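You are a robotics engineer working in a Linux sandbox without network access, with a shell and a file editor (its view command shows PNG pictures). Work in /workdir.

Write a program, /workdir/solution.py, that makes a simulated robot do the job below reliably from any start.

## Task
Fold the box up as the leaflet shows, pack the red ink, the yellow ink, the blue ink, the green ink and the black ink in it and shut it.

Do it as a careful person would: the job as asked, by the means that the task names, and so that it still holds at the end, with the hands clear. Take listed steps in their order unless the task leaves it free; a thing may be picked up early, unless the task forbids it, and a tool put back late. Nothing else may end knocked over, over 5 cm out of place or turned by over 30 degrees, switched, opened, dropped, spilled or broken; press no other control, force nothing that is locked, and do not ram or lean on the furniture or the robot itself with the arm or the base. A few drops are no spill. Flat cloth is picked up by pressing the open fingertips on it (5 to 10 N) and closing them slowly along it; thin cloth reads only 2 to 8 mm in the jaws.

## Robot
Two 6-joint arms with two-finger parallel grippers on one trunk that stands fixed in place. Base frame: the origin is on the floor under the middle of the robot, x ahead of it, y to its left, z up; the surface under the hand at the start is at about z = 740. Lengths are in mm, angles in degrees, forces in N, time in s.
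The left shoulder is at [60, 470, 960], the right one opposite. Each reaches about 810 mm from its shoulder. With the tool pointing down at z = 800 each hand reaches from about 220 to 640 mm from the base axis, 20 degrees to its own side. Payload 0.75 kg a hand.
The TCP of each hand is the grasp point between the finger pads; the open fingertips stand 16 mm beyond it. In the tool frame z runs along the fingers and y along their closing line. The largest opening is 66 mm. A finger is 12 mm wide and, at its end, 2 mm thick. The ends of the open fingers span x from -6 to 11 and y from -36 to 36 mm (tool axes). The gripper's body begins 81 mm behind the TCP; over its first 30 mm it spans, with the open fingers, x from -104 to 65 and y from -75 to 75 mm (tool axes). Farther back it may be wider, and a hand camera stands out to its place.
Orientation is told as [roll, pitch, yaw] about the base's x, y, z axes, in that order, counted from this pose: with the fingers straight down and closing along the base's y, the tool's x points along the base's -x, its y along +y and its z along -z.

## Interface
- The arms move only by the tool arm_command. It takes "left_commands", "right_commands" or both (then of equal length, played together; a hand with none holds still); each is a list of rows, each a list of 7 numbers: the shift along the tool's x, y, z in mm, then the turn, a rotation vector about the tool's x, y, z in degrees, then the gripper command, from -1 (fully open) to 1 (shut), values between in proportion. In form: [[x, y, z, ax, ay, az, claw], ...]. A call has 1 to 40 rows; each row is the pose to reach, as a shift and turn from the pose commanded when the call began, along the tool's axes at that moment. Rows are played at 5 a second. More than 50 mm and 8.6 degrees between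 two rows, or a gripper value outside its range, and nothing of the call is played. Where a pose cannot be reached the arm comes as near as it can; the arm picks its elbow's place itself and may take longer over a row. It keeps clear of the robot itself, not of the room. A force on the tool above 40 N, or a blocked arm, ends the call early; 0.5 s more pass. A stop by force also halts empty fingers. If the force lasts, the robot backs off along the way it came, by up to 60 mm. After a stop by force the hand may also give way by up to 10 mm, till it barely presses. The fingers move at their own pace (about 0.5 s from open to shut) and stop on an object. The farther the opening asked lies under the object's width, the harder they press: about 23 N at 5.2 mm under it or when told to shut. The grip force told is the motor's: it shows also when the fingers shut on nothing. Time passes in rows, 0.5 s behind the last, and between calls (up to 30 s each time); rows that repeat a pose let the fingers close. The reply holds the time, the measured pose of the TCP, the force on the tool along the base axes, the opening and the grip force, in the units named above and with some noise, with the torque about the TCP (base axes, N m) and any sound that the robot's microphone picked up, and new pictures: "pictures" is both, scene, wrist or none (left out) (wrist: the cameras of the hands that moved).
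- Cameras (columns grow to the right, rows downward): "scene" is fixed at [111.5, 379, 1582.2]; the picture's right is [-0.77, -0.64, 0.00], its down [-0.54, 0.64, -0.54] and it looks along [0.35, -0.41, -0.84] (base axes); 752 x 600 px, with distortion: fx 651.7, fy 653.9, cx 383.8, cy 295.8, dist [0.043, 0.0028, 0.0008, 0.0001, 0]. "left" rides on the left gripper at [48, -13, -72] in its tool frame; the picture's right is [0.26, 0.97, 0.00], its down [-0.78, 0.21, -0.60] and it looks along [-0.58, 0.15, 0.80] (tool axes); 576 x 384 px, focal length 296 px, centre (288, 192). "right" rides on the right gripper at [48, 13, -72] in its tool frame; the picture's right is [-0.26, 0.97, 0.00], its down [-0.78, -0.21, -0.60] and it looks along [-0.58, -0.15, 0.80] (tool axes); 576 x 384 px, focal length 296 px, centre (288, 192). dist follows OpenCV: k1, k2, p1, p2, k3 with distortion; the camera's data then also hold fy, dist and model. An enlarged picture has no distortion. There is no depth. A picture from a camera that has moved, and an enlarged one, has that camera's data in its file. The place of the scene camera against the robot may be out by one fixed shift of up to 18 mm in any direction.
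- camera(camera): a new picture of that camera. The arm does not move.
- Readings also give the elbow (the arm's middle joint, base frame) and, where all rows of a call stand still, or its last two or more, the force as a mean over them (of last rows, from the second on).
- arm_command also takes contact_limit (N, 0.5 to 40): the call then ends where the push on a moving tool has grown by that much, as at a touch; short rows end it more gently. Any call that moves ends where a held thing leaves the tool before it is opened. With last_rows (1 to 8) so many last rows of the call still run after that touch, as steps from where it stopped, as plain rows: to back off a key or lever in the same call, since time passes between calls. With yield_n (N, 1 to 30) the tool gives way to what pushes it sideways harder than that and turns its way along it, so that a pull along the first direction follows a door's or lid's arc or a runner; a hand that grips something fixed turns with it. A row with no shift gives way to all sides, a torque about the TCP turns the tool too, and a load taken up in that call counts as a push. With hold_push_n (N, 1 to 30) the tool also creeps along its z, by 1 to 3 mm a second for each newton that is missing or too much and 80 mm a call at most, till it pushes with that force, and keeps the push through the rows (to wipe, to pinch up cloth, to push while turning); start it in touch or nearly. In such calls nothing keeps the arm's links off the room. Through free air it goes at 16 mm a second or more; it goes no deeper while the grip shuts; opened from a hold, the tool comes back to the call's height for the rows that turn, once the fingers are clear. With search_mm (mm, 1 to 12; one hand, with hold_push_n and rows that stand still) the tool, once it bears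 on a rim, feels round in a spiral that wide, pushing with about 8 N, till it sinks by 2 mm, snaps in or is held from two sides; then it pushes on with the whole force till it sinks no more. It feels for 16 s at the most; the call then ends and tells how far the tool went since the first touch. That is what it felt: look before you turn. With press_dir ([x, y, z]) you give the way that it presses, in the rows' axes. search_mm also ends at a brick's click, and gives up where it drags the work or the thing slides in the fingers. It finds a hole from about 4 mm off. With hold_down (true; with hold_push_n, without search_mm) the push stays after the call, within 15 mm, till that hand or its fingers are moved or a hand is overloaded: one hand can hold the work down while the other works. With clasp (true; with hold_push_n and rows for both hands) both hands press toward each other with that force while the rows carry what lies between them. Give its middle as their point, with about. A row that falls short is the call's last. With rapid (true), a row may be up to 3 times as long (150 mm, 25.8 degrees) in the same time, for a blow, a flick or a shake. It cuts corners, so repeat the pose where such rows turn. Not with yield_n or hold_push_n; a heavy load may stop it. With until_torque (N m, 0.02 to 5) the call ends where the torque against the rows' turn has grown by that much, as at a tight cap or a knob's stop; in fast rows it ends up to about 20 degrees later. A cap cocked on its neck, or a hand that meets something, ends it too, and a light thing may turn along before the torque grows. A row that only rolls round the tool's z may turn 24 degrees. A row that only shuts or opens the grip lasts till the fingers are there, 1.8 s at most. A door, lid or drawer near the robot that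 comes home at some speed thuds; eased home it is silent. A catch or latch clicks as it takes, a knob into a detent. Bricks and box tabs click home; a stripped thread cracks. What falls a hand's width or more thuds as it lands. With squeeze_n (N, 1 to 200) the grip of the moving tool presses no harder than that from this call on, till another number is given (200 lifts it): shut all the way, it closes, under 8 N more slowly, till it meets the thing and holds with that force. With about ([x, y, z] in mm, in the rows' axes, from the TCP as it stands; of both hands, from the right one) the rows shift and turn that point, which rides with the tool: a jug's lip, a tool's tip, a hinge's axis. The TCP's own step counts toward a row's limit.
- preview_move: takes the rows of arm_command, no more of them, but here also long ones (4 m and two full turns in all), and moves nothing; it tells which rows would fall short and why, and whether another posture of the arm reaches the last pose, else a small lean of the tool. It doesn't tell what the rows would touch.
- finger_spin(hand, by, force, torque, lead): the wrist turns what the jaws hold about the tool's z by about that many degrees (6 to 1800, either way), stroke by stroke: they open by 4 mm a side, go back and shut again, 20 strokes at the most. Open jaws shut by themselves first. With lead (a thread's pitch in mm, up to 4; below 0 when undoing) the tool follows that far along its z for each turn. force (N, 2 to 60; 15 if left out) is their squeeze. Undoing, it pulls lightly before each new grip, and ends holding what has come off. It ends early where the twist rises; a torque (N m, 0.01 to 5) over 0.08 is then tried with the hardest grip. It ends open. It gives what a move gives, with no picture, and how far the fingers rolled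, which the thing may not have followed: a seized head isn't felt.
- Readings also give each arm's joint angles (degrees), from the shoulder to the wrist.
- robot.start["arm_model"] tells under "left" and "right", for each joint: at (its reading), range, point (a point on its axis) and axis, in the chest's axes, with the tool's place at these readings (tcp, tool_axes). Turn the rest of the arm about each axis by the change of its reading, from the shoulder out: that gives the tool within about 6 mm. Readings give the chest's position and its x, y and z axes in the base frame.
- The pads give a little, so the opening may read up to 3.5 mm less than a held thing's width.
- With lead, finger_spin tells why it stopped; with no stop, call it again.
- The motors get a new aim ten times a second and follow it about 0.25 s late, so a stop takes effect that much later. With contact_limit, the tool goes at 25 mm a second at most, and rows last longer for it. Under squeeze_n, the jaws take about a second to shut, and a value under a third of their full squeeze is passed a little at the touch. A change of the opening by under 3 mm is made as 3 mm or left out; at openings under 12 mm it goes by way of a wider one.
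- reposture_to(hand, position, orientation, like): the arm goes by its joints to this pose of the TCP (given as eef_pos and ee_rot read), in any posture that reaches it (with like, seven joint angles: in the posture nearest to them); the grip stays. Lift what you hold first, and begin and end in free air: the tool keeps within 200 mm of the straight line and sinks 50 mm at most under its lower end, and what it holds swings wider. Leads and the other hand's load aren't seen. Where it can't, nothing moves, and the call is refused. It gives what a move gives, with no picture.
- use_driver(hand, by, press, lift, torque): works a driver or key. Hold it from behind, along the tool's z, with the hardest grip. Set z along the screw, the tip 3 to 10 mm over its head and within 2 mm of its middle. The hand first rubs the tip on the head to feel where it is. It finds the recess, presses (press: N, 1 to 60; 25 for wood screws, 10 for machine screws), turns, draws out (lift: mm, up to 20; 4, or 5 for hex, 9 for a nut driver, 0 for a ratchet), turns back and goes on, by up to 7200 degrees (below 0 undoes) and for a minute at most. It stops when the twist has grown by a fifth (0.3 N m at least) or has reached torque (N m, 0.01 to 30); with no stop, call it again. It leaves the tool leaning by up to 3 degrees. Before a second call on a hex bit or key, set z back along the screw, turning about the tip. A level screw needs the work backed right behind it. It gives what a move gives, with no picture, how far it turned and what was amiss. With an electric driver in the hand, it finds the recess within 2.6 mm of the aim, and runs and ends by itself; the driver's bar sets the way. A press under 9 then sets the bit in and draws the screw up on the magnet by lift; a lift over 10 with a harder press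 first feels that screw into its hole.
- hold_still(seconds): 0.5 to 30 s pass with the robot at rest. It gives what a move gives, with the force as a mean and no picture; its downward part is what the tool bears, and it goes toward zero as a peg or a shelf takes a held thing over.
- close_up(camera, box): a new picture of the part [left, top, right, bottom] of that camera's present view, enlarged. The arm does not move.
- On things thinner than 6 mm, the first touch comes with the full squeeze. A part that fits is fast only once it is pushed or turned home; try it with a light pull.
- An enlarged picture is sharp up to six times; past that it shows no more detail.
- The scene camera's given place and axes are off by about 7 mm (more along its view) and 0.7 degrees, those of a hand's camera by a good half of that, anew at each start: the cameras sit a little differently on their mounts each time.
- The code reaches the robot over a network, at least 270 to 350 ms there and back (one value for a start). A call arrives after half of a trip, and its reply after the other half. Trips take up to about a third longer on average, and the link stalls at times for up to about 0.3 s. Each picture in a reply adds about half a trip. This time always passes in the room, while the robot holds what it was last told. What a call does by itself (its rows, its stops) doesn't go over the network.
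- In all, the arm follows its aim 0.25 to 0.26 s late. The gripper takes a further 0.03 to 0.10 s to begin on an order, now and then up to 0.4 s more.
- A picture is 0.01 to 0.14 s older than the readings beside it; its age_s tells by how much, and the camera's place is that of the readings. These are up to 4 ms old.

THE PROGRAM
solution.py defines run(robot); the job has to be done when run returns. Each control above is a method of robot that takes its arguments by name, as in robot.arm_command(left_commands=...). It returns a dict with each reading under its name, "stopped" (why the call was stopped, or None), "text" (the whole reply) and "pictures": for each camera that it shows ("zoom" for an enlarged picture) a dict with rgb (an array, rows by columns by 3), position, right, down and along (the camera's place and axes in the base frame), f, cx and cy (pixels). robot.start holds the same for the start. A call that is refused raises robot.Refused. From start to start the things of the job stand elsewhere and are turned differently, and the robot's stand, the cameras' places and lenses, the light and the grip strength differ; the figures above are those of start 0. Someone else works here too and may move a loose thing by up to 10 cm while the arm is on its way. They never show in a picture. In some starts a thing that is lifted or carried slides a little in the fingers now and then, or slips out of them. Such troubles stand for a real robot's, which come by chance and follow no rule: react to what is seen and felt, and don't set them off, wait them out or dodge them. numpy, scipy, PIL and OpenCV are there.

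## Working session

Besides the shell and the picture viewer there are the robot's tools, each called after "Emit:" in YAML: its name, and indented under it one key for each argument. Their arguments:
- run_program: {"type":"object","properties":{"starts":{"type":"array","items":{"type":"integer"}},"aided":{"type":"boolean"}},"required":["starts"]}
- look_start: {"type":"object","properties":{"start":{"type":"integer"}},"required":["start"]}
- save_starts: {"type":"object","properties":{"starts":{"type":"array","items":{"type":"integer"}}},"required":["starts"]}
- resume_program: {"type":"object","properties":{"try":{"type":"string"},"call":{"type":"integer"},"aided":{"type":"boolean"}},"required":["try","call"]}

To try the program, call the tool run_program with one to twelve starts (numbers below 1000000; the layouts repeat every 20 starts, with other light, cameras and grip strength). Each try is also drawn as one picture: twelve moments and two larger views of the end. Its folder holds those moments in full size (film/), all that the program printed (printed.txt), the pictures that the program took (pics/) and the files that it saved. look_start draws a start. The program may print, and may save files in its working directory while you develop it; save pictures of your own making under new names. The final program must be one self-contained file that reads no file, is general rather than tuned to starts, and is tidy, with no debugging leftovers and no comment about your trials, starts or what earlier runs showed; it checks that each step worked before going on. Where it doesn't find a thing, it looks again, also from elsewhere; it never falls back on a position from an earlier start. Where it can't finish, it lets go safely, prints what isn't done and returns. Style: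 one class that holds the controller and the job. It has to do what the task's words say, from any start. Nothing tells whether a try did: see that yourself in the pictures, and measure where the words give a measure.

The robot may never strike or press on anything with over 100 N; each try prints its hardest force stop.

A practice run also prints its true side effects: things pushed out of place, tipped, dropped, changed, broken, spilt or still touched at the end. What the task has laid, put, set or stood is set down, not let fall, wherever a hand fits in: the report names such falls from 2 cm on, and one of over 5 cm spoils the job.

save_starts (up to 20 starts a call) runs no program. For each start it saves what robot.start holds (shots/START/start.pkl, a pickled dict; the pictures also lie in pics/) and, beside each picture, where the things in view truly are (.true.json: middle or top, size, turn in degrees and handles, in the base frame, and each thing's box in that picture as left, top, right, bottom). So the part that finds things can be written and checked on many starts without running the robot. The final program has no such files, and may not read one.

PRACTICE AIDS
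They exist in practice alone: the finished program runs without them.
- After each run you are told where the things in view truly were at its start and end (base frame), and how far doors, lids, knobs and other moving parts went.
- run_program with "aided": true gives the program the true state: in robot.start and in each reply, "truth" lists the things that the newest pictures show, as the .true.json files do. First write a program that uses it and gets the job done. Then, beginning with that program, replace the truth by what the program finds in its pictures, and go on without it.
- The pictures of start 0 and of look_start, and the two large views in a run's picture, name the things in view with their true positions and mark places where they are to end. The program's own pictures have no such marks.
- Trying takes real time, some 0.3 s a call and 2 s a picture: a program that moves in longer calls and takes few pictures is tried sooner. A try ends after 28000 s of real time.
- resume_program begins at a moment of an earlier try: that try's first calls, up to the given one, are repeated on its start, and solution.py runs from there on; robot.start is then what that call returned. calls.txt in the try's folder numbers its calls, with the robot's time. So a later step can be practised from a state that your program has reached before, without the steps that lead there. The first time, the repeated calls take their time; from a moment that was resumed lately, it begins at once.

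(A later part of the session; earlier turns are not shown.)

```bash
cd /workdir; cat dev/parts/00_head* dev/parts/05_blank* dev/parts/10_arm*
```

```text
"""Folds a roll-end mailer box from its flat blank, packs five ink pots in it and shuts it."""
from collections import Counter, namedtuple
from contextlib import suppress
from itertools import product

import cv2
import numpy as np
from scipy.ndimage import gaussian_filter, map_coordinates
from scipy.optimize import least_squares, minimize
from scipy.spatial import cKDTree
from scipy.spatial.transform import Rotation

HANDS = ("left", "right")
OTHER = {"left": "right", "right": "left"}
UP = np.array([0.0, 0.0, 1.0])

# Arm: link lengths (mm); joint limits, how far a pose may ask for more, the easy range, and the lag that friction causes (degrees).
UPPER_ARM = np.array([59.55, 0.0, 300.0])
FOREARM = 300.0
WRIST_TO_TCP = 199.7
JOINT_LOW = np.array([-170.0, -100.0, 16.0, -171.0, -101.0, -171.0])
JOINT_HIGH = np.array([170.0, 68.0, 174.0, 171.0, 122.0, 171.0])
JOINT_SLACK = np.array([0.0, 0.0, 0.0, 0.0, 0.0, 20.0])
EASY_LOW = np.array([-165.0, -95.0, 36.0, -105.0, 14.0, -166.0])
EASY_HIGH = np.array([165.0, 67.0, 169.0, 105.0, 117.0, 166.0])
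JOINT_SIGN = {"left": np.array([-1, 1, 1, -1, 1, -1]), "right": np.ones(6)}
JOINT_LAG = np.array([0.13, 0.44, 0.3, 0.14, 0.27, 0.13])
JOINT_STIFFNESS = np.array([200.0, 240.0, 300.0, 150.0, 200.0, 20.0])
NOMINAL_TOOL = np.array([[1, 0, 0, 2.3], [0, 1, 0, 0], [0, 0, 1, 16.0], [0, 0, 0, 1]])
FULL_OPEN = 66.0
CARD = 3.0
POT_RADIUS, POT_HEIGHT = 21.0, 21.0
# How high a pot is carried: over the other pots, and over the box's walls.
LOW_CARRY, HIGH_CARRY = 36.0, 64.0
SETTING_TIME = 7.0
# The table's colour as logarithms of red, green and blue over green.
TABLE_TINT = np.array([-0.16, 0.0, -0.13])
# The part of the table in the arms' reach, as a grid of points.
MAP_STEP = 2.0
TABLE_MAP = np.stack(np.meshgrid(np.arange(180, 760, MAP_STEP), np.arange(-420, 420, MAP_STEP), 0.0, indexing="ij"), -1)[:, :, 0]
INKS = ("red", "yellow", "blue", "green", "black")
# Where a hand looks at the blank from: swivel, dip, roll and distance.
BLANK_LOOKOUTS = ((0, 70, 0, 230), (35, 55, 60, 170), (-40, 60, -70, 170), (0, 45, 100, 150), (20, 75, -100, 130), (-25, 50, 20, 120))
# Where a hand looks for the pots from: x, y and the azimuth of its fingers.
INK_LOOKOUTS = (("left", 430, 90, -70), ("left", 480, 200, -20), ("left", 400, -60, -80), ("left", 330, 150, -110), ("right", 440, -130, 60))
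# Where the box's floor lies for each stage of the work, so that both arms reach what they need.
STATIONS = {"far side": (360, -180), "near side": (422, -180), "far ears": (355, -205), "front wall": (345, -185),
            "roll": (340, -100), "lid": (365, -80)}

# A pose of the fingertips, with the opening to have there and the force to push with.
Waypoint = namedtuple("Waypoint", "pose opening force", defaults=(None, (0.0, 0.0, 0.0)))


def unit(v):
    v = np.asarray(v, float)
    return v / np.linalg.norm(v)


def turn(axis, degrees):
    """Rotation matrix about an axis (0, 1, 2 or a vector)."""
    x, y, z = np.eye(3)[axis] if np.isscalar(axis) else unit(axis)
    cross = np.array([[0, -z, y], [z, 0, -x], [-y, x, 0]])
    a = np.radians(degrees)
    return np.eye(3) + np.sin(a) * cross + (1 - np.cos(a)) * cross @ cross


def pose(rotation=None, position=(0, 0, 0)):
    m = np.eye(4)
    if rotation is not None:
        m[:3, :3] = rotation
    m[:3, 3] = position
    return m


def shift(x=0.0, y=0.0, z=0.0):
    return pose(None, (x, y, z))


def small_pose(v):
    """Pose from a shift (mm) and a rotation vector (degrees)."""
    return pose(Rotation.from_rotvec(v[3:6], degrees=True).as_matrix(), v[:3])


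def hinge(point, axis, degrees):
    r = turn(axis, degrees)
    return pose(r, np.asarray(point) - r @ point)


def inverse(m):
    return pose(m[:3, :3].T, -m[:3, :3].T @ m[:3, 3])


def apply(m, points):
    return np.asarray(points, float) @ m[:3, :3].T + m[:3, 3]


def rotation_vector(r):
    return Rotation.from_matrix(r[:3, :3]).as_rotvec(degrees=True)


def blend(a, b, s):
    r = Rotation.from_rotvec(s * rotation_vector(inverse(a) @ b), degrees=True).as_matrix()
    return pose(a[:3, :3] @ r, a[:3, 3] + s * (b[:3, 3] - a[:3, 3]))


def aim(position, along, closing):
    """Hand pose from the fingertips' place, the way they point and their closing line."""
    z = unit(along)
    y = unit(np.asarray(closing, float) - z * (z @ closing))
    return pose(np.column_stack([np.cross(y, z), y, z]), position)


def heading(azimuth, dip):
    """Unit vector at an azimuth, pointing down by dip degrees."""
    a, d = np.radians([azimuth, dip])
    return np.array([np.cos(a) * np.cos(d), np.sin(a) * np.cos(d), -np.sin(d)])


def facing(azimuth, dip, roll=0.0):
    """Hand attitude with the fingers along a heading; without roll they close along a level line."""
    return aim([0, 0, 0], heading(azimuth, dip), heading(azimuth + 90, 0)) @ pose(turn(2, roll))


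def scooping(way, lean, tilt, finger, twist=0.0, opening=FULL_OPEN):
    """Hand pose with one open fingertip at the origin, its inner face turned against `way` and up by `lean`."""
    inward = -turn(2, twist) @ [*way, 0.0]
    face = turn(np.cross(inward, UP), lean) @ inward
    along = turn(face, tilt) @ turn(np.cross(inward, UP), lean) @ -UP
    return aim([0, 0, 0], along, face * finger) @ shift(y=finger * opening / 2)


def block(low, high, spacing=8.0):
    """Points that fill a block."""
    axes = [np.linspace(a, b, 2 + int(abs(b - a) / spacing)) for a, b in zip(low, high)]
    return np.stack(np.meshgrid(*axes), -1).reshape(-1, 3)


def hand_shape(opening):
    """Points on the fingers and the body of a hand, from the point between the fingertips."""
    fingers = [(x, side * (opening / 2 + y), -back) for side in (-1, 1) for back in np.arange(0, 76, 4.0)
               for x in np.linspace(-4.8 - 0.34 * back, 4.8 + 0.3 * back, 3 + int(back / 12)) for y in (0.09 * back, 2.7 + 0.31 * back)]
    return np.vstack([fingers, block((-24, -75, -125), (20, 75, -97), 14), block((-22, -opening / 2 - 22, -97), (20, opening / 2 + 22, -75), 14),
                      block((-107, -24, -152), (-60, 24, -108), 16), block((20, -25, -110), (64, 25, -84), 14), block((-32, -36, -235), (28, 36, -150), 20)])


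def clearance(tree, hand_pose, shape, enough):
    """How far a hand stays from the points of a search tree, up to `enough` mm."""
    return min(tree.query(apply(hand_pose, shape), distance_upper_bound=enough)[0].min(), enough)


def ramp(value, low, high):
    return np.clip((value - low) / (high - low), 0, 1)


def correlation(a, b):
    a, b = a - a.mean(), b - b.mean()
    return a @ b / np.sqrt((a @ a) * (b @ b) + 1e-9)


def yaw_of(m):
    return np.degrees(np.arctan2(m[1, 0], m[0, 0]))


def wrap(degrees):
    return (degrees + 180.0) % 360.0 - 180.0


class GiveUp(Exception):
    """A step cannot be finished."""


class OutOfReach(GiveUp):
    """A planned pose lies outside the arm's range."""


class Stopped(GiveUp):
    """The robot ended a move early."""


# The blank, lying flat. Origin: under the middle of its floor; y runs from the front to the lid.
HALF_OUTLINE = np.array([
    (0, -173.2), (33, -173.2), (34.8, -176.2), (66.3, -176.2), (68, -173.2), (86, -173.2), (89, -126.4), (89, -120.8),
    (93, -120.8), (93, -75.5), (92, -71.5), (92, -69), (95, -69), (95, -128.7), (127.8, -128.7), (138, -109), (138, -69),
    (139.8, -69), (139.8, 69), (138, 69), (138, 104.5), (128, 124.3), (95, 124.3), (95, 69), (91.5, 69), (91.5, 120.9),
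    (87.6, 120.9), (87.6, 127), (95, 128.5), (105.5, 136), (117, 150.5), (127.3, 171), (127.3, 232), (87.6, 247),
    (87.6, 254.5), (82.5, 254.5), (70.7, 293.9)])
OUTLINE = np.vstack([HALF_OUTLINE, (HALF_OUTLINE * [-1, 1])[:0:-1]])
SLOTS = [np.array([(a, -63.6), (b, -63.6), (b, -68.2), (a, -68.2)]) for a, b in ((32, 69), (-69, -32))]


def edge_points(polygons, spacing, shortest=8.0):
    """Points along the polygons' sides, on the card's upper face, and the outward normals there."""
    points, normals = [], []
    for polygon in polygons:
        for a, b in zip(polygon, np.roll(polygon, -1, 0)):
            length = np.linalg.norm(b - a)
            if length >= shortest:
                way = (b - a) / length
                for s in np.linspace(2.5, length - 2.5, max(2, int(length / spacing))):
                    points.append([*(a + way * s), CARD])
                    normals.append([way[1], -way[0], 0.0])
    return np.array(points), np.array(normals)


def mirrored(half):
    return np.vstack([half, (np.array(half) * [-1, 1])[::-1]])


def side_panels(name, s):
    flip = lambda points: (np.array(points, float) * [s, 1])[::s]
    return {
        f"{name} side": ("floor", (91.5 * s, 0), (s, 0), flip([(91.5, -69), (139.8, -69), (139.8, 69), (91.5, 69)])),
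        f"{name} front ear": (f"{name} side", (116 * s, -68), (0, -1), flip([(95, -68), (95, -128.7), (127.8, -128.7), (138, -109), (138, -68)])),
        f"{name} back ear": (f"{name} side", (116 * s, 68), (0, 1), flip([(95, 68), (138, 68), (138, 104.5), (128, 124.3), (95, 124.3)])),
        f"{name} wing": ("lid", (86.7 * s, 200), (s, 0), flip([(86.7, 127), (95, 128.5), (105.5, 136), (117, 150.5), (127.3, 171), (127.3, 232), (86.7, 247)])),
    }


# Each panel: its parent, a point on its crease, the way it extends from there, and its outline.
PANELS = {
    "floor": (None, (0, 0), (1, 0), mirrored([(91.5, -71.5), (91.5, 71.5)])),
    "front wall": ("floor", (0, -71.5), (0, -1), mirrored([(93, -119.6), (93, -71.5)])),
    "wall top": ("front wall", (0, -119.6), (0, -1), mirrored([(89, -126.4), (89, -119.6)])),
    "inner wall": ("wall top", (0, -126.4), (0, -1), mirrored([(33, -173.2), (34.8, -176.2), (66.3, -176.2), (68, -173.2), (86, -173.2), (89, -126.4)])),
    "back wall": ("floor", (0, 71.5), (0, 1), mirrored([(91.5, 71.5), (91.5, 119.5)])),
    "lid": ("back wall", (0, 119.5), (0, 1), mirrored([(86.7, 119.5), (86.7, 253)])),
    "flap": ("lid", (0, 253), (0, 1), mirrored([(82.9, 253), (70.7, 293.9)])),
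    **side_panels("near", 1), **side_panels("far", -1)}


def panel_poses(angles):
    """Where each panel lies in the box's frame, for the creases' angles (0 where none is given)."""
    poses = {"floor": np.eye(4)}
    for name, (parent, point, way, _) in PANELS.items():
        if parent:
            poses[name] = poses[parent] @ hinge([*point, CARD / 2], np.cross([*way, 0], UP), angles.get(name, 0.0))
    return poses


def panel_map():
    """The flat blank at one pixel to the millimetre, with each panel's number."""
    image = np.full((2 * MAP_CENTRE, 2 * MAP_CENTRE), -1, np.int16)
    for number, (_, _, _, outline) in enumerate(PANELS.values()):
        cv2.fillPoly(image, [np.round(outline + MAP_CENTRE).astype(np.int32)], number)
    return image


def panel_edges():
    """Points on all panels' edges, their outward normals, their panels and the creases they lie on (else 0)."""
    rows = []
    for number, (name, (_, _, _, outline)) in enumerate(PANELS.items()):
        points, normals = edge_points([outline] + SLOTS * (name == "floor"), 4.0, 4.5)
        points[:, 2], crease = CARD / 2, np.zeros(len(points), int)
        for other, (child, (parent, point, way, shape)) in enumerate(PANELS.items()):
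            if parent and name in (parent, child):
                along = np.array([way[1], way[0]])
                crease[(np.abs((points[:, :2] - point) @ way) < 1.5) & (points[:, :2] @ along > (shape @ along).min())
                       & (points[:, :2] @ along < (shape @ along).max())] = other
        rows.append((points, normals, np.full(len(points), number), crease))
    return [np.concatenate(column) for column in zip(*rows)]


def moved_by(name):
    """The creases that a panel hangs on."""
    return [name] + moved_by(PANELS[name][0]) if PANELS[name][0] else []


MAP_CENTRE = 300
PANEL_MAP = panel_map()
EDGE_POINTS, EDGE_NORMALS, EDGE_PANELS, EDGE_CREASES = panel_edges()
CREASES = list(PANELS)[1:]
RANGES = {"back wall": (0, 98), "lid": (-11, 100), "front wall": (0, 98)}
HANGS_ON = np.array([[crease in moved_by(name) for crease in CREASES] for name in PANELS])
SIDES, ENDS = {1: "near", -1: "far"}, {1: "back", -1: "front"}
# The angles of the tray's creases once the tabs are in their slots.
LOCKED = {"front wall": 90.0, "wall top": 82.0, "inner wall": 98.0, "near side": 89.0, "far side": 89.0, "near front ear": 90.0, "far front ear": 90.0}

# The left hand's way in rolling the front wall: the three creases' angles, its lean, opening and push, and its gap to the card.
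BENDING = ((48, 4, 3, 40, 30, 0, 6), (60, 9, 7, 36, 30, 2, 3), (70, 15, 12, 32, 32, 3, 3), (80, 22, 17, 28, 36, 4, 3),
           (88, 30, 24, 25, 40, 5, 2), (91, 45, 40, 25, 42, 7, 1))
EASING = ((90, 30, 5, 25, 40, 0, 3), (65, 25, 5, 30, 34, 0, 4), (48, 25, 5, 30, 34, 0, 12))
ROLLING = ((60, 32, 6, 28, 34, 1, 3), (72, 40, 7, 26, 38, 2, 3), (80, 50, 8, 25, 44, 3, 2), (82, 68, 10, 22, 50, 4, 1),
           (83, 88, 12, 18, 54, 5), (84, 94, 35, 12, 48, 6), (86, 94, 58, 6, 40, 6))
# And on from there till it pinches the wall: its inner fingertip's y and z, its opening, lean and force.
PINCHING = ((-44, 21, 40, 3, (0, -2, 0)), (-39, 14, 40, 0, (0, 2, -3)), (-39, 7, 40, 0, (0, 0, -1)), (-48, 7, 30, 0, (0, -3, 0)),
            (-56, 7, 19, 0, (0, -2, 0)), (-64, 7, 2))
# The pots' places in the box.
SEATS = ((42, 28), (-42, 28), (42, -26), (-42, -26), (0, 1))


class InkBoxPacker:
    """The controller of both arms and the job."""

    def __init__(self, robot):
        self.robot = robot
        self.reading = robot.start
        chest = np.array(robot.start["chest position"])
        self.shoulder = {h: chest + robot.start["arm_model"][h]["point"][1] for h in HANDS}
        self.offset = {h: np.zeros(6) for h in HANDS}
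        self.tool = {h: NOMINAL_TOOL for h in HANDS}
        self.mount = {h: inverse(self.read_tcp(h)) @ self.camera_pose(robot.start["pictures"][h]) for h in HANDS}
        self.command = {h: self.read_tcp(h) for h in HANDS}
        self.goal = {h: self.read_joints(h) for h in HANDS}
        self.lead = {h: np.zeros(6) for h in HANDS}
        self.force = {h: np.zeros(3) for h in HANDS}
        self.opening = {h: FULL_OPEN for h in HANDS}
        self.scene = {k: v for k, v in robot.start["pictures"]["scene"].items() if k != "rgb"}
        self.scene_pose = self.camera_pose(self.scene)
        self.balance = {camera: (0.02, np.zeros(3, np.float32)) for camera in (*HANDS, "scene")}
        self.table, self.leaflet = 740.0, (560.0, 160.0)
        self.box, self.angles, self.set_creases = None, {}, set()
        self.holding, self.wall_grip = {h: None for h in HANDS}, None
        self.inks, self.packed, self.clicks = {}, set(), 0
        self.bare = np.zeros(TABLE_MAP.shape[:2], np.uint8)

    # ---------------------------------------------------------------- kinematics

    def read_tcp(self, hand):
        r = Rotation.from_euler("xyz", self.reading[hand + "_ee_rot"], degrees=True).as_matrix()
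        return pose(r @ np.diag([-1.0, 1.0, -1.0]), self.reading[hand + "_eef_pos"])

    def read_joints(self, hand):
        coarse = np.array(self.reading[hand + "_joint angles"])[[0, 1, 3, 4, 5, 6]] * JOINT_SIGN[hand]
        fine = self.solve_joints(hand, self.read_tcp(hand), coarse)
        return fine if fine is not None and np.abs(fine - coarse).max() < 0.5 else coarse

    def links(self, hand, q):
        """Elbow, wrist and the pose of the TCP for the joint angles q."""
        r = turn(2, q[0]) @ turn(1, q[1])
        elbow = self.shoulder[hand] + r @ UPPER_ARM
        r = r @ turn(1, q[2])
        wrist = elbow + FOREARM * r[:, 2]
        r = r @ turn(2, q[3]) @ turn(1, q[4]) @ turn(2, q[5])
        return elbow, wrist, pose(r, wrist + WRIST_TO_TCP * r[:, 2])

    def solve_joints(self, hand, tcp, near):
        """The joint angles nearest to `near` that give this TCP pose, or None."""
        w = tcp[:3, 3] - WRIST_TO_TCP * tcp[:3, 2] - self.shoulder[hand]
        span, upper = np.linalg.norm(w), np.linalg.norm(UPPER_ARM)
        if not 60.0 < span < upper + FOREARM:
            return None
        waist = np.degrees(np.arctan2(w[1], w[0]))
        lean = np.arctan2(np.hypot(w[0], w[1]), w[2])
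        first = lean - np.arccos((upper**2 + span**2 - FOREARM**2) / (2 * upper * span))
        second = np.degrees(lean + np.arccos((FOREARM**2 + span**2 - upper**2) / (2 * FOREARM * span)))
        first = np.degrees(first - np.arctan2(UPPER_ARM[0], UPPER_ARM[2]))
        r = (turn(2, waist) @ turn(1, second)).T @ tcp[:3, :3]
        wrist = np.degrees([np.arctan2(r[1, 2], r[0, 2]), np.arccos(np.clip(r[2, 2], -1, 1)),
                            np.arctan2(r[2, 1], -r[2, 0])])
        options = [near[3:] + wrap(o - near[3:]) for o in (wrist, wrist * [1, -1, 1] + [180, 0, 180])]
        return np.r_[waist, first, second - first, min(options, key=lambda o: np.abs(o - near[3:]).sum())]

    def hand_at(self, hand, q):
        """True pose of the point between the fingertips for the joint readings q."""
        return self.links(hand, q + self.offset[hand])[2] @ self.tool[hand]

    def joints_for(self, hand, target, near):
        q = self.solve_joints(hand, target @ inverse(self.tool[hand]), near + self.offset[hand])
        if q is not None:
            q = q - self.offset[hand]
            allowed = np.clip(q, JOINT_LOW, JOINT_HIGH)
            if np.all(np.abs(q - allowed) <= JOINT_SLACK):
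                return allowed
        raise OutOfReach(f"the {hand} hand cannot reach {np.round(target[:3, 3])}")

    def where(self, hand):
        return self.hand_at(hand, self.read_joints(hand))

    def target(self, hand):
        return self.hand_at(hand, self.goal[hand])

    def give(self, hand, q):
        """How far the joints sag under the arm's weight, and how far friction makes them lag (degrees)."""
        elbow, wrist, tcp = self.links(hand, q)
        outward = heading(q[0], 0.0)
        load = outward @ (elbow - self.shoulder[hand] + 0.62 * (wrist - elbow) + 0.1 * (tcp[:3, 3] - wrist)) / 1000.0
        return np.array([0, 0.19 + 3.14 * load, 0.34, 0, 0.07, 0]), JOINT_LAG + [0, 1.87 * max(load, 0.0), 0, 0, 0, 0]

    def strain(self, hand, q, force):
        """How far the joints' aims must lie beyond q for the fingertips to push with this force."""
        elbow, wrist, _ = self.links(hand, q)
        r, axes = np.eye(3), []
        for axis, angle in zip((2, 1, 1, 2, 1, 2), q):
            axes.append(r[:, axis])
            r = r @ turn(axis, angle)
        levers = (self.hand_at(hand, q)[:3, 3] - np.array([self.shoulder[hand]] * 2 + [elbow] + [wrist] * 3)) / 1000.0
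        return np.degrees((np.cross(axes, levers) @ force) / JOINT_STIFFNESS)

    # ---------------------------------------------------------------- motion

    def plan(self, hand, waypoints, step):
        """Rows of (joint angles, opening, force) along straight lines through the waypoints."""
        q, opening, force = self.goal[hand], self.opening[hand], self.force[hand]
        here, rows = self.hand_at(hand, q), []
        for point in waypoints:
            point = point if isinstance(point, Waypoint) else Waypoint(point)
            wider = 0.0 if point.opening is None else point.opening - opening
            harder = np.asarray(point.force, float) - force
            way = inverse(here) @ point.pose
            count = int(np.ceil(max(np.linalg.norm(way[:3, 3]) / step, np.linalg.norm(rotation_vector(way)) / min(5.5, 0.5 * step),
                                    np.linalg.norm(harder) / 6.0, 0.5)))
            for s in np.arange(1, count + 1) / count:
                q = self.joints_for(hand, blend(here, point.pose, s), q)
                rows.append((q, opening + s * wider, force + s * harder))
            here, (_, opening, force) = point.pose, rows[-1]
        return rows

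    def plan_swing(self, hand, target, opening=None):
        """Rows straight through joint space to the target, for long moves in free air."""
        start, end, count = self.goal[hand], self.posture(hand, target), 1
        while True:
            qs = [start + (end - start) * i / count for i in range(count + 1)]
            tcps = [self.links(hand, q)[2] for q in qs]
            ways = [inverse(a) @ b for a, b in zip(tcps, tcps[1:])]
            excess = max(max(np.linalg.norm(w[:3, 3]) / 28.0, np.linalg.norm(rotation_vector(w)) / 6.0) for w in ways)
            excess = max(excess, np.abs(end - start).max() / count / 10.0)
            if excess <= 1.0:
                return [(q, self.opening[hand] if opening is None else opening, np.zeros(3)) for q in qs[1:]]
            count = max(count + 1, int(count * excess))

    def posture(self, hand, target):
        """Joint angles for a pose, with the wrist bent downward."""
        q = self.solve_joints(hand, target @ inverse(self.tool[hand]), np.array([0, 0, 0, 0, 90.0, 0]))
        if q is None:
            raise OutOfReach(f"the {hand} hand cannot reach {np.round(target[:3, 3])}")
        if q[4] < 0:
            q[3:] = wrap(q[3:] * [1, -1, 1] + [180, 0, 180])
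        return self.joints_for(hand, target, q)

    def play(self, plans, **options):
        """Plays planned rows, with each joint aimed ahead by its sag, lag and strain."""
        count = max(len(rows) for rows in plans.values())
        plans = {h: rows + rows[-1:] * (count - len(rows)) for h, rows in plans.items()}
        for first in range(0, count, 40):
            commands = {}
            for hand, rows in plans.items():
                origin, commands[hand + "_commands"] = inverse(self.command[hand]), []
                for q, opening, force in rows[first:first + 40]:
                    sag, lag = self.give(hand, q)
                    aimed = q + self.strain(hand, q, force)
                    change = aimed - self.goal[hand] - self.strain(hand, self.goal[hand], self.force[hand])
                    self.lead[hand] = np.clip(self.lead[hand] + 3.0 * change, -lag, lag)
                    self.goal[hand], self.opening[hand], self.force[hand] = q, opening, force
                    wanted = self.links(hand, aimed + self.lead[hand] - sag)[2]
                    way = inverse(self.command[hand]) @ wanted
                    length = max(1.0, np.linalg.norm(way[:3, 3]) / 46.0, np.linalg.norm(rotation_vector(way)) / 8.0)
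                    self.command[hand] = blend(self.command[hand], wanted, 1.0 / length)
                    row = origin @ self.command[hand]
                    claw = float(np.clip(1.0 - 2.0 * opening / FULL_OPEN, -1.0, 1.0))
                    commands[hand + "_commands"].append([*map(float, row[:3, 3]), *map(float, rotation_vector(row)), claw])
            self.note(self.robot.arm_command(**commands, **options))
            if self.reading["stopped"] or "short by" in self.reading["text"]:
                for hand in HANDS:
                    self.goal[hand], self.command[hand], self.force[hand] = self.read_joints(hand), self.read_tcp(hand), np.zeros(3)
                raise Stopped(self.reading["stopped"] or "a row fell short")

    def move(self, hand, *waypoints, step=24.0, **options):
        return self.play({hand: self.plan(hand, waypoints, step)}, **options)

    def swing(self, hand, target, opening=None):
        return self.play({hand: self.plan_swing(hand, target, opening)})

    def glide(self, hand, places, target):
        """Takes the fingertips through places to a pose, with the wrist's joints turning evenly all the way."""
        start, end = self.goal[hand], self.posture(hand, target)
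        path = np.array([self.target(hand)[:3, 3], *places, target[:3, 3]])
        lengths = np.r_[0.0, np.cumsum(np.linalg.norm(np.diff(path, axis=0), axis=1))]
        count, rows = 1 + int(max(lengths[-1] / 16.0, np.abs(end - start).max() / 4.5)), []
        for s in np.arange(1, count + 1) / count:
            q, place = start + s * (end - start), [np.interp(s * lengths[-1], lengths, column) for column in path.T]
            q[:3] = least_squares(lambda arm: self.hand_at(hand, np.r_[arm, q[3:]])[:3, 3] - place, q[:3], bounds=(JOINT_LOW[:3], JOINT_HIGH[:3])).x
            rows.append((q, self.opening[hand], np.zeros(3)))
        return self.play({hand: rows})

    def grip(self, hand, opening, rows=3, **options):
        return self.play({hand: [(self.goal[hand], opening, self.force[hand])] * rows}, **options)

    def wait(self, seconds):
        self.note(self.robot.hold_still(seconds=seconds))

    def note(self, reply):
        """Keeps a reply's readings, and takes the tray as locked once its tabs are heard to click."""
        self.reading = reply
        clicks = sum(line.count("click") for line in reply["text"].splitlines() if line.startswith("heard"))
        if clicks and self.holding["left"] == "wall":
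            self.clicks, self.set_creases = self.clicks + clicks, set(LOCKED)
            self.angles.update(LOCKED)

    def anchor(self, hand):
        """Sends the arm to its goal as an absolute pose, so that the pose which rows count from is known."""
        q = self.goal[hand] - self.give(hand, self.goal[hand])[0]
        self.command[hand], self.lead[hand] = self.links(hand, q)[2], np.zeros(6)
        angles = Rotation.from_matrix(self.command[hand][:3, :3] @ np.diag([-1.0, 1.0, -1.0])).as_euler("xyz", degrees=True)
        self.note(self.robot.reposture_to(hand=hand, position=self.command[hand][:3, 3].tolist(), orientation=angles.tolist(),
                                          like=np.insert(q * JOINT_SIGN[hand], 2, 0.0).tolist()))

    def within_reach(self, hand, target):
        """The pose, drawn toward the shoulder as far as the arm needs it to be."""
        wrist = apply(target @ inverse(self.tool[hand]), [0, 0, -WRIST_TO_TCP]) - self.shoulder[hand]
        excess = np.hypot(*wrist[:2]) - np.sqrt(max(592.0**2 - wrist[2] ** 2, 1.0))
        return shift(*(-max(excess, 0.0) * unit(wrist[:2]))) @ target

    def at_ease(self, hand, target):
        """Whether the arm reaches a pose with room to spare and with its wrist well bent."""
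        try:
            q = self.posture(hand, target)
        except OutOfReach:
            return False
        return np.all(q > EASY_LOW) and np.all(q < EASY_HIGH)

    def raised(self, hand, target, height):
        """The pose lifted to a height over the table."""
        lift = self.table + height - target[2, 3]
        return self.within_reach(hand, shift(z=lift) @ target) if lift > 0 else target

    def rise(self, hand, height):
        return Waypoint(self.raised(hand, self.target(hand), height))

    def travel(self, hand, target, opening=None, height=120.0):
        """Takes a hand up, over and down to a pose."""
        self.let_go(hand)
        if self.target(hand)[2, 3] < self.table + height - 10:
            self.move(hand, self.rise(hand, height))
        self.swing(hand, self.raised(hand, target, height), opening)
        if self.table + height > target[2, 3] + 1:
            self.move(hand, target)

    def park(self, hand):
        """Takes a hand out to its own side, clear of the work."""
        target = shift(330, np.sign(self.shoulder[hand][1]) * 430, self.table + 260) @ facing(0, 90)
        if np.linalg.norm(self.target(hand)[:3, 3] - target[:3, 3]) > 30:
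            self.travel(hand, target, FULL_OPEN, 190)
```

```bash
cd /workdir; cat dev/parts/40_track* dev/parts/45_inks* dev/parts/50_hold*
```

```text
    # ---------------------------------------------------------------- finding the box in any state of folding

    def visible_edges(self, view, box, angles):
        """The box's edge points that a camera sees: place, way out across the edge, panel, and whether card lies behind."""
        poses = box @ np.array(list(panel_poses(angles).values()))
        use = np.array([True] + [abs(angles.get(name, 0.0)) > 30 for name in CREASES])[EDGE_CREASES]
        panel, eye = EDGE_PANELS[use], view["pose"][:3, 3]
        points = np.einsum("nij,nj->ni", poses[panel, :3, :3], EDGE_POINTS[use]) + poses[panel, :3, 3]
        normals, faces = np.einsum("nij,nj->ni", poses[panel, :3, :3], EDGE_NORMALS[use]), poses[panel, :3, 2]
        distance = np.linalg.norm(points - eye, axis=1, keepdims=True)
        out = np.cross(np.cross(faces, normals), (points - eye) / distance)
        slant = np.linalg.norm(out, axis=1, keepdims=True)
        out *= np.where((out * normals).sum(1, keepdims=True) < 0, -1, 1) / np.maximum(slant, 1e-6)
        points += faces * np.sign((out * faces).sum(1, keepdims=True)) * CARD / 2
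        origins = np.einsum("pji,pj->pi", poses[:, :3, :3], eye - poses[:, :3, 3])[:, None]
        rays = ((points + out - eye) / distance) @ poses[:, :3, :3]
        lengths = (CARD / 2 - origins[..., 2]) / np.where(np.abs(rays[..., 2]) < 1e-6, 1e-6, rays[..., 2])
        cells = np.clip(origins[..., :2] + lengths[..., None] * rays[..., :2] + MAP_CENTRE + 0.5, 0, 2 * MAP_CENTRE - 1).astype(int)
        hit = (PANEL_MAP[cells[..., 1], cells[..., 0]] == np.arange(len(poses))[:, None]) & (lengths > 0)
        nearest = np.where(hit, lengths, np.inf).min(0)
        keep = (nearest > distance[:, 0] - 4.0) & (slant[:, 0] > 0.3) & self.in_picture(view, *self.project(view, points))
        return points[keep], out[keep], panel[keep], np.isfinite(nearest[keep])

    def edge_profiles(self, view, edges, reach):
        """How much the picture looks like each edge at offsets of up to `reach` mm across it; NaN where the robot hides it."""
        points, out, _, inner = edges
        pixels = self.project(view, points)[0]
        steps = np.arange(-reach - 2.0, reach + 2.1, 0.5)
        probes = pixels[:, None] + (self.project(view, points + out)[0] - pixels)[:, None] * steps[:, None]
        card, light, hidden, table = np.moveaxis(self.lookup(view["clues"], probes), -1, 0)
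        rim = (card[:, :-8] + card[:, 2:-6] - card[:, 6:-2] - card[:, 8:]) / 2
        fold = np.abs(light[:, 2:-6] - light[:, 6:-2]) / 0.3
        likeness = np.where(inner[:, None], np.maximum(rim, 0.8 * np.tanh(fold)), rim) - 0.5 * table[:, :-8]
        return steps[4:-4], np.where((hidden[:, :-8] + hidden[:, 8:] > 0.5) & (table[:, :-8] < 0.5), np.nan, likeness)

    def support(self, views, box, angles, slack=2.0):
        """For each edge point in sight, its panel and how well the pictures show it (-0.5 to 1)."""
        panels, values = [], []
        for view in views:
            edges = self.visible_edges(view, box, angles)
            likeness = self.edge_profiles(view, edges, slack)[1].max(1)
            panels.append(edges[2][~np.isnan(likeness)])
            values.append(likeness[~np.isnan(likeness)])
        return np.concatenate(panels), np.concatenate(values)

    def search_pose(self, views, box, angles, span, swivel, step):
        """The place within `span` mm and `swivel` degrees at which the box's silhouette fits best."""
        shifts, turns = np.arange(-span, span + 0.1, step), np.arange(-swivel, swivel + 0.1, step / 3.0)
        grid = np.stack(np.meshgrid(shifts, shifts, 0.0), -1).reshape(-1, 3)
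        scores = -0.01 * np.linalg.norm(grid, axis=1) - 0.03 * np.abs(turns)[:, None]
        for view in views:
            points, out, _, inner = self.visible_edges(view, box, angles)
            for way, sign in ((-0.8 * step, 1), (0.8 * step, -1)):
                probes = (points + way * out)[~inner][::max(2, int(step / 2))]
                for row, angle in enumerate(turns if len(probes) else ()):
                    clues = self.lookup(view["clues"], self.project(view, apply(hinge(box[:3, 3], 2, angle), probes) + grid[:, None])[0])
                    scores[row] += sign * (clues[..., 0] - clues[..., 3]).sum(1)
        row, column = np.unravel_index(scores.argmax(), scores.shape)
        return shift(*grid[column]) @ hinge(box[:3, 3], 2, turns[row]) @ box

    def search_angle(self, views, box, angles, name, low, high):
        """The angle of one crease at which the pictures show the box best."""
        options = np.arange(low, high, 2.0 if name in ("back wall", "lid", "front wall") else 4.0)
        scores = [(self.support(views, box, {**angles, name: a}, 2.5)[1] - 0.3).sum() - 0.03 * abs(a - angles.get(name, 0.0)) for a in options]
        return options[np.argmax(scores)]

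    def refine(self, views, box, angles, reaches):
        """Fits the box's place and its creases to the edges nearby; each camera may be a little off."""
        start, first = box, np.array([angles.get(name, 0.0) for name in CREASES])
        spread = np.r_[8.0, 8.0, 3.0, np.where((first == 0) | [name in self.set_creases for name in CREASES], 0.05, 6.0), np.repeat([view.get("doubt", 1.5) for view in views], 3)]
        x = np.zeros(len(spread))
        for reach in reaches:
            poses = panel_poses(angles)
            axes = np.array([(box @ poses[name])[:3, :3] @ np.cross([*PANELS[name][2], 0], UP) for name in CREASES])
            pivots = np.array([apply(box @ poses[name], [*PANELS[name][1], CARD / 2]) for name in CREASES])
            rows, errors, weights = [], [], []
            for number, view in enumerate(views):
                columns = slice(3 + len(CREASES) + 3 * number, 6 + len(CREASES) + 3 * number)
                view = dict(view, pose=shift(*x[columns]) @ view["pose"])
                points, out, panel, inner = edges = self.visible_edges(view, box, angles)
                steps, likeness = self.edge_profiles(view, edges, reach)
                likeness = np.nan_to_num(likeness) * np.exp(-0.5 * (steps / reach) ** 2)
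                peak = np.maximum(likeness - 0.8 * likeness.max(1, keepdims=True), 0) * (np.abs(steps - steps[likeness.argmax(1)][:, None]) < 2)
                row = np.zeros((len(points), len(x)))
                row[:, :2], row[:, columns] = out[:, :2], -out
                row[:, 2] = np.radians(np.cross(points - box[:3, 3], out)[:, 2])
                row[:, 3:3 + len(CREASES)] = np.radians((np.cross(points[:, None] - pivots, out[:, None]) * axes).sum(2)) * HANGS_ON[panel]
                rows.append(row)
                errors.append(peak @ steps / np.maximum(peak.sum(1), 1e-6))
                weights.append(np.clip(likeness.max(1) - 0.25, 0, 1) * np.where(inner, 0.15, 0.4))
            rows, errors, weights, change = np.vstack(rows), np.concatenate(errors), np.concatenate(weights), np.zeros(len(x))
            for _ in range(4):
                weighted = rows.T * (weights / (1 + ((errors - rows @ change) / (0.3 * reach + 0.3)) ** 2))
                change = np.linalg.solve(weighted @ rows + np.diag(spread**-2.0), weighted @ errors - x / spread**2)
            x += change
            box = shift(x[0], x[1]) @ hinge(start[:3, 3], 2, x[2]) @ start
            angles = {name: a + d for name, a, d in zip(CREASES, first, x[3:]) if a != 0}
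        return box, angles

    def fit_box(self, views, box, angles, creases):
        """The box's place and angles, searching the given creases over their ranges; and the share of edges that agree."""
        box = self.search_pose(views, box, angles, 12.0, 5.0, 3.0)
        for name, (low, high) in creases.items():
            angles = {**angles, name: self.search_angle(views, box, angles, name, low, high)}
        box, angles = self.refine(views, box, angles, (6, 5, 4, 3, 3, 2, 2))
        values = self.support(views, box, angles)[1]
        return box, angles, (values > 0.35).sum() / max(len(values), 100)

    def find_box(self, *names):
        """Looks at the box with all free cameras, and searches the angles of the named creases anew. Tells how far it had moved."""
        self.wait(0.5)
        corners = np.vstack([apply(panel, np.c_[PANELS[name][3], 0 * PANELS[name][3][:, 0]]) for name, panel in panel_poses(self.angles).items()])
        views = [self.hand_view(h) for h in HANDS if self.holding[h] is None and np.linalg.norm(self.target(h)[:3, 3] - self.box[:3, 3]) < 400]
        views.append(self.scene_view(apply(self.box, block(corners.min(0) - 20, corners.max(0) + 30, 500))))
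        creases = {name: RANGES.get(name, (0, 120)) for name in names}
        box, angles, share = self.fit_box(views, self.box, self.angles, creases)
        if share < 0.75:
            loose = {name: RANGES.get(name, (0, 120)) for name in CREASES if name in angles and name not in self.set_creases}
            options = [(box, angles, share), self.fit_box(views, box, angles, {**loose, **creases})]
            if options[1][2] < 0.75:
                start = self.search_pose(views + [self.scene_view()], self.box, self.angles, 126, 45, 9)
                options.append(self.fit_box(views, start, self.angles, creases))
            box, angles, share = max(options, key=lambda option: (self.support(views, *option[:2])[1] - 0.3).sum())
        self.log_box(box, angles, share, names)
        if share < 0.55:
            raise GiveUp("the box is not seen well enough")
        way, self.box, self.angles = inverse(self.box) @ box, box, angles
        return np.linalg.norm(way[:2, 3]) + 2.5 * abs(yaw_of(way))

    def check_box(self):
        """Looks at the box just before a hand goes to it."""
        if self.find_box() > 25.0:
            raise GiveUp("the box has moved")

    # ---------------------------------------------------------------- finding the inks

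    def from_above(self, view, image, height):
        """An image of a view laid out on the table map, for things at this height over the table."""
        pixels, depth = self.project(view, TABLE_MAP + (self.table + height) * UP)
        return self.lookup(image, np.where(self.in_picture(view, pixels, depth)[..., None], pixels, -9.0))

    @staticmethod
    def ink_colours(view):
        """For each ink, how much each pixel has its colour."""
        red, green, blue = np.moveaxis(view["level"], -1, 0)
        return {"red": ramp(red - green, 0.3, 0.55),
                "yellow": ramp(np.minimum(red, green) - blue, 0.33, 0.65) * ramp(green - red, -0.3, -0.22) * ramp(green, 4.5, 4.8),
                "blue": ramp(blue - np.maximum(red, green), 0.15, 0.3),
                "green": ramp(np.minimum(green - red - 0.15, green - blue), 0.12, 0.25),
                "black": ramp(green, 4.75, 4.25) * ramp(red - green, -0.1, -0.04) * ramp(np.ptp(view["level"], axis=2), 0.5, 0.38)}

    def spot_inks(self, view):
        """The pots that a view shows, as a pale label on a coloured disc: how far each is from the camera, and its place."""
        pale = view["level"].min(2)
        above, found = self.from_above(view, pale, POT_HEIGHT), {}
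        x, y = MAP_STEP * np.mgrid[-14:15, -14:15]
        radius, angles, contrasts = np.hypot(x, y), np.radians(np.arange(0, 180, 15)), []
        mean = lambda image, kernel: cv2.filter2D(image, -1, kernel / kernel.sum())
        for angle in angles:
            across = x * np.cos(angle) + y * np.sin(angle)
            flanks = [mean(above, (side * across > 7) & (radius < 17)) for side in (-1, 1)]
            contrasts.append(mean(above, (np.abs(across) < 4) & (radius < 15)) - np.maximum(*flanks))
        around = mean(self.from_above(view, view["clues"][..., 0] + view["clues"][..., 3], POT_HEIGHT), (radius > 22) & (radius < 28))
        for colour, mask in self.ink_colours(view).items():
            disc = self.from_above(view, mask, POT_HEIGHT)
            score = mean(disc, radius < 18) - 0.5 * mean(disc, (radius > 22) & (radius < 28))
            score *= np.sqrt(np.clip(np.max(contrasts, 0), 0, 1)) * (0.2 + around)
            for _ in range(4):
                row, column = np.unravel_index(score.argmax(), score.shape)
                if score[row, column] < 0.06:
                    break
                spot = self.fit_pot(view, pale, mask, TABLE_MAP[row, column], angles[np.argmax([c[row, column] for c in contrasts])])
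                if spot is not None:
                    found[colour] = np.linalg.norm(spot - view["pose"][:3, 3]), spot
                    break
                score[max(row - 8, 0):row + 9, max(column - 8, 0):column + 9] = 0
        return found

    def fit_pot(self, view, pale, mask, spot, angle):
        """The middle of a pot's foot from the label and the disc on its top, or None if no pot is there."""
        spot = np.r_[spot[:2], self.table + CARD * self.in_box(spot)]
        top = np.stack([*np.mgrid[-25:26, -25:26], np.full((51, 51), POT_HEIGHT)], -1)
        radius, blur = np.hypot(top[..., 0], top[..., 1]), 0.4 + np.linalg.norm(spot - view["pose"][:3, 3]) / view["f"]
        label = ramp(np.abs(top[..., 0]) - 5.0, blur, -blur) * ramp(np.abs(top[..., 1]) - 15.2, blur, -blur)
        disc, image = ramp(radius - 19.5, blur, -blur) * (1 - label), np.dstack([np.exp(pale), mask])

        def likeness(x):
            seen = self.lookup(image, self.project(view, spot + [x[0], x[1], 0] + top @ turn(2, x[2]).T)[0])
            return correlation(seen[radius < 18, 0], label[radius < 18]), correlation(seen[radius < 25, 1], disc[radius < 25])

        start = np.array([0.0, 0.0, np.degrees(angle)])
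        fit = minimize(lambda x: -sum(likeness(x)), start, method="Nelder-Mead",
                       options=dict(initial_simplex=np.vstack([start, start + np.diag([2, 2, 6])]), xatol=0.2, fatol=0.003))
        return spot + [*fit.x[:2], 0] if likeness(fit.x)[0] > 0.8 and -fit.fun > 1.56 else None

    def find_leaflet(self, view):
        """Notes how far away the foot of the leaflet stands, and how far it reaches to the left."""
        red, green, blue = np.moveaxis(self.from_above(view, view["level"], 0.0), -1, 0)
        _, _, hidden, table = np.moveaxis(self.from_above(view, view["clues"], 0.0) > 0.5, -1, 0)
        paper = (green > np.median(green[table]) + 0.2) & (red - green > -0.06) & (blue - green > -0.16)
        foot = cv2.morphologyEx((table[:-8] & paper[6:-2] & paper[8:]).astype(np.uint8), cv2.MORPH_OPEN, np.ones((1, 9)))
        row = np.argmax(foot.sum(1) * (TABLE_MAP[:-8, 0, 0] > 480))
        if foot[row].sum() * MAP_STEP > 80:
            middle = int(np.median(np.nonzero(foot[row])[0]))
            beside = np.convolve((paper | hidden)[row + 5:row + 15, middle:].any(0), np.ones(7), "same") == 0
            self.leaflet = TABLE_MAP[row + 3, middle + np.r_[beside[:-1], True].argmax() - 3, :2]

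    def in_box(self, spot):
        x, y, _ = apply(inverse(self.box), spot)
        return abs(x) < 80 and abs(y) < 58

    def note_inks(self, views):
        """Takes each pot's place from the nearest view that shows it, notes where the table is bare, and tells which pots were seen."""
        sightings = {}
        for view in views:
            self.bare |= cv2.morphologyEx((self.from_above(view, view["clues"], 0.0)[..., 3] > 0.5).astype(np.uint8), cv2.MORPH_CLOSE, np.ones((9, 9)))
            for colour, sighting in self.spot_inks(view).items():
                sightings.setdefault(colour, []).append(sighting)
        self.inks.update({colour: min(seen, key=lambda sighting: sighting[0])[1] for colour, seen in sightings.items()})
        return set(sightings)

    def survey_inks(self, wanted=INKS):
        """Looks for the pots with the scene camera and from above, from one place after another till all are seen."""
        seen = self.note_inks([self.scene_view()])
        for hand, x, y, azimuth in INK_LOOKOUTS:
            self.park(OTHER[hand])
            self.travel(hand, pose(None, [x, y, self.table + 230.0]) @ facing(azimuth, 70), FULL_OPEN)
            self.wait(0.5)
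            seen |= self.note_inks([self.hand_view(hand), self.scene_view()])
            if seen >= set(wanted):
                return
        raise GiveUp(f"the {' and the '.join(sorted(set(wanted) - seen))} ink cannot be found")

    # ---------------------------------------------------------------- holding and sliding the box

    def at(self, local, opening=None, force=(0.0, 0.0, 0.0)):
        """A waypoint from a pose and a force in the box's frame."""
        return Waypoint(self.box @ local, opening, self.box[:3, :3] @ force)

    def station(self, name):
        return pose(turn(2, 180), [*STATIONS[name], self.table])

    def obstacles(self, skip=None, panels=True):
        """A search tree over the robot's stand, the leaflet, the pots and the box's standing panels."""
        leaning = shift(*self.leaflet, self.table) @ pose(turn(1, 25))
        parts = [block((100, -500, 800), (182, 400, 835), 14), apply(leaning, block((-4, -520, 0), (-4, 8, 330), 10))]
        for name, panel in panel_poses(self.angles).items() if panels else ():
            cells = np.argwhere(PANEL_MAP[::3, ::3] == list(PANELS).index(name))[:, ::-1] * 3 - MAP_CENTRE
            points = apply(panel, np.c_[cells, np.full(len(cells), CARD / 2)])
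            parts.append(apply(self.box, points[points[:, 2] > 6]))
        ring = np.array([heading(a, 0) * r + z * UP for a in range(0, 360, 12) for r, z in ((POT_RADIUS, 10), (POT_RADIUS, POT_HEIGHT), (12, POT_HEIGHT))])
        parts += [spot + ring for colour, spot in self.inks.items() if colour != skip]
        return cKDTree(np.vstack(parts))

    def hold(self, hand, spot, attitude, force):
        """Presses the shut fingertips on a flat part of the box."""
        touch = shift(*spot, CARD + 2) @ attitude
        if self.holding[hand] != spot:
            self.travel(hand, self.box @ shift(z=70) @ touch, 0.0)
            self.check_box()
            self.holding[hand] = spot
            self.move(hand, self.at(shift(z=20) @ touch), step=16)
            self.move(hand, self.at(touch), self.at(touch, force=(0, 0, force[2])), step=8)
        self.lean_on(hand, force)

    def lean_on(self, hand, force):
        self.move(hand, Waypoint(self.target(hand), None, self.box[:3, :3] @ force))

    def let_go(self, hand):
        """Lifts a hand straight up off the box, if it holds it."""
        if self.holding[hand] == "wall":
            self.move(hand, self.target(hand))
            self.grip(hand, 26, 4)
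        if self.holding[hand]:
            self.move(hand, self.target(hand), self.rise(hand, 20), step=10)
            self.move(hand, self.rise(hand, 60), self.rise(hand, 120))
        self.holding[hand] = None

    def stand_by(self):
        self.travel("right", self.within_reach("right", self.box @ shift(40, 140, 150) @ facing(270, 65, 0)), FULL_OPEN, 130)

    def slide(self, hands, goal, force=12.0):
        """Drags the box to a pose with the hands that hold it down."""
        spots = {h: apply(inverse(self.box), self.where(h)[:3, 3]) for h in hands}
        lag = {h: np.zeros(3) for h in hands}
        for _ in range(3):
            plans = {}
            for hand in hands:
                here = self.target(hand)
                end = np.r_[(apply(goal, spots[hand]) + lag[hand])[:2], here[2, 3]]
                pull = 5.0 * unit(end - here[:3, 3] + 1e-6)
                plans[hand] = [Waypoint(here, None, -force * UP)]
                plans[hand] += [Waypoint(pose(here[:3, :3], p), None, pull - force * UP) for p in np.linspace(here[:3, 3], end, 11)[1:]]
                plans[hand].append(Waypoint(plans[hand][-1].pose, None, -force * UP))
            self.play({h: self.plan(h, plans[h], 40.0) for h in hands})
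            short = {h: (apply(goal, spots[h]) - self.where(h)[:3, 3]) * [1, 1, 0] for h in hands}
            if max(np.linalg.norm(v) for v in short.values()) < 4.0:
                break
            lag = {h: np.clip(lag[h] + short[h], -12, 12) for h in hands}
        self.box = shift(*-np.mean(list(short.values()), 0)) @ goal

    def dragging_attitude(self, hand, spot, goal):
        """The steepest roomy attitude, in the box's frame, at which a hand can hold a spot all the way to a goal; or None."""
        tree, shape, options = self.obstacles(panels=False), hand_shape(0.0), []
        inward = -np.sign(self.shoulder[hand][1])
        for azimuth, dip in product(range(100, 20, -15), (60, 54, 48, 42, 36)):
            attitude = facing(inward * azimuth, dip)
            poses = [shift(*apply(blend(self.box, goal, s), [*spot, CARD])) @ attitude for s in (0.0, 0.5, 1.0)]
            if all(self.at_ease(hand, p) and self.at_ease(hand, shift(z=70) @ p) for p in poses):
                room = min(clearance(tree, p, shape, 20.0) for p in poses)
                options.append((room + 0.2 * dip + 0.03 * azimuth, pose(self.box[:3, :3].T) @ attitude))
        return max(options, key=lambda option: option[0])[1] if options else None

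    def plan_drag(self, station):
        """How far toward a station the box can be dragged in one go, and each hand's spot and attitude for that."""
        for spots, share in product(({"left": (0, -140), "right": (0, 130)}, {"right": (0, 20)}, {"left": (0, -50)}), (1.0, 0.5)):
            goal = blend(self.box, station, share)
            if len(spots) == 1:
                goal[:3, :3] = self.box[:3, :3]
            holds = {hand: (spot, self.dragging_attitude(hand, spot, goal)) for hand, spot in spots.items()}
            if all(attitude is not None for _, attitude in holds.values()):
                return goal, holds
        raise OutOfReach("no hand reaches the box")

    def lies_at(self, name, slack=14.0):
        way = inverse(self.box) @ self.station(name)
        return np.linalg.norm(way[:2, 3]) < slack and abs(yaw_of(way)) < slack / 3.0

    def bring(self, name):
        """Drags the box with both hands to a station, with its front to the left."""
        for _ in range(4):
            if self.lies_at(name):
                return
            self.stand_by()
            self.let_go("left")
            goal, holds = self.plan_drag(self.station(name))
            for hand, (spot, attitude) in holds.items():
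                self.hold(hand, spot, attitude, (0, 0, -11))
            self.slide(list(holds), goal, 14.0)
            self.let_go("right")
            self.let_go("left")
            self.find_box()
        if not self.lies_at(name, 25.0):
            raise GiveUp("the box does not slide to its place")
```

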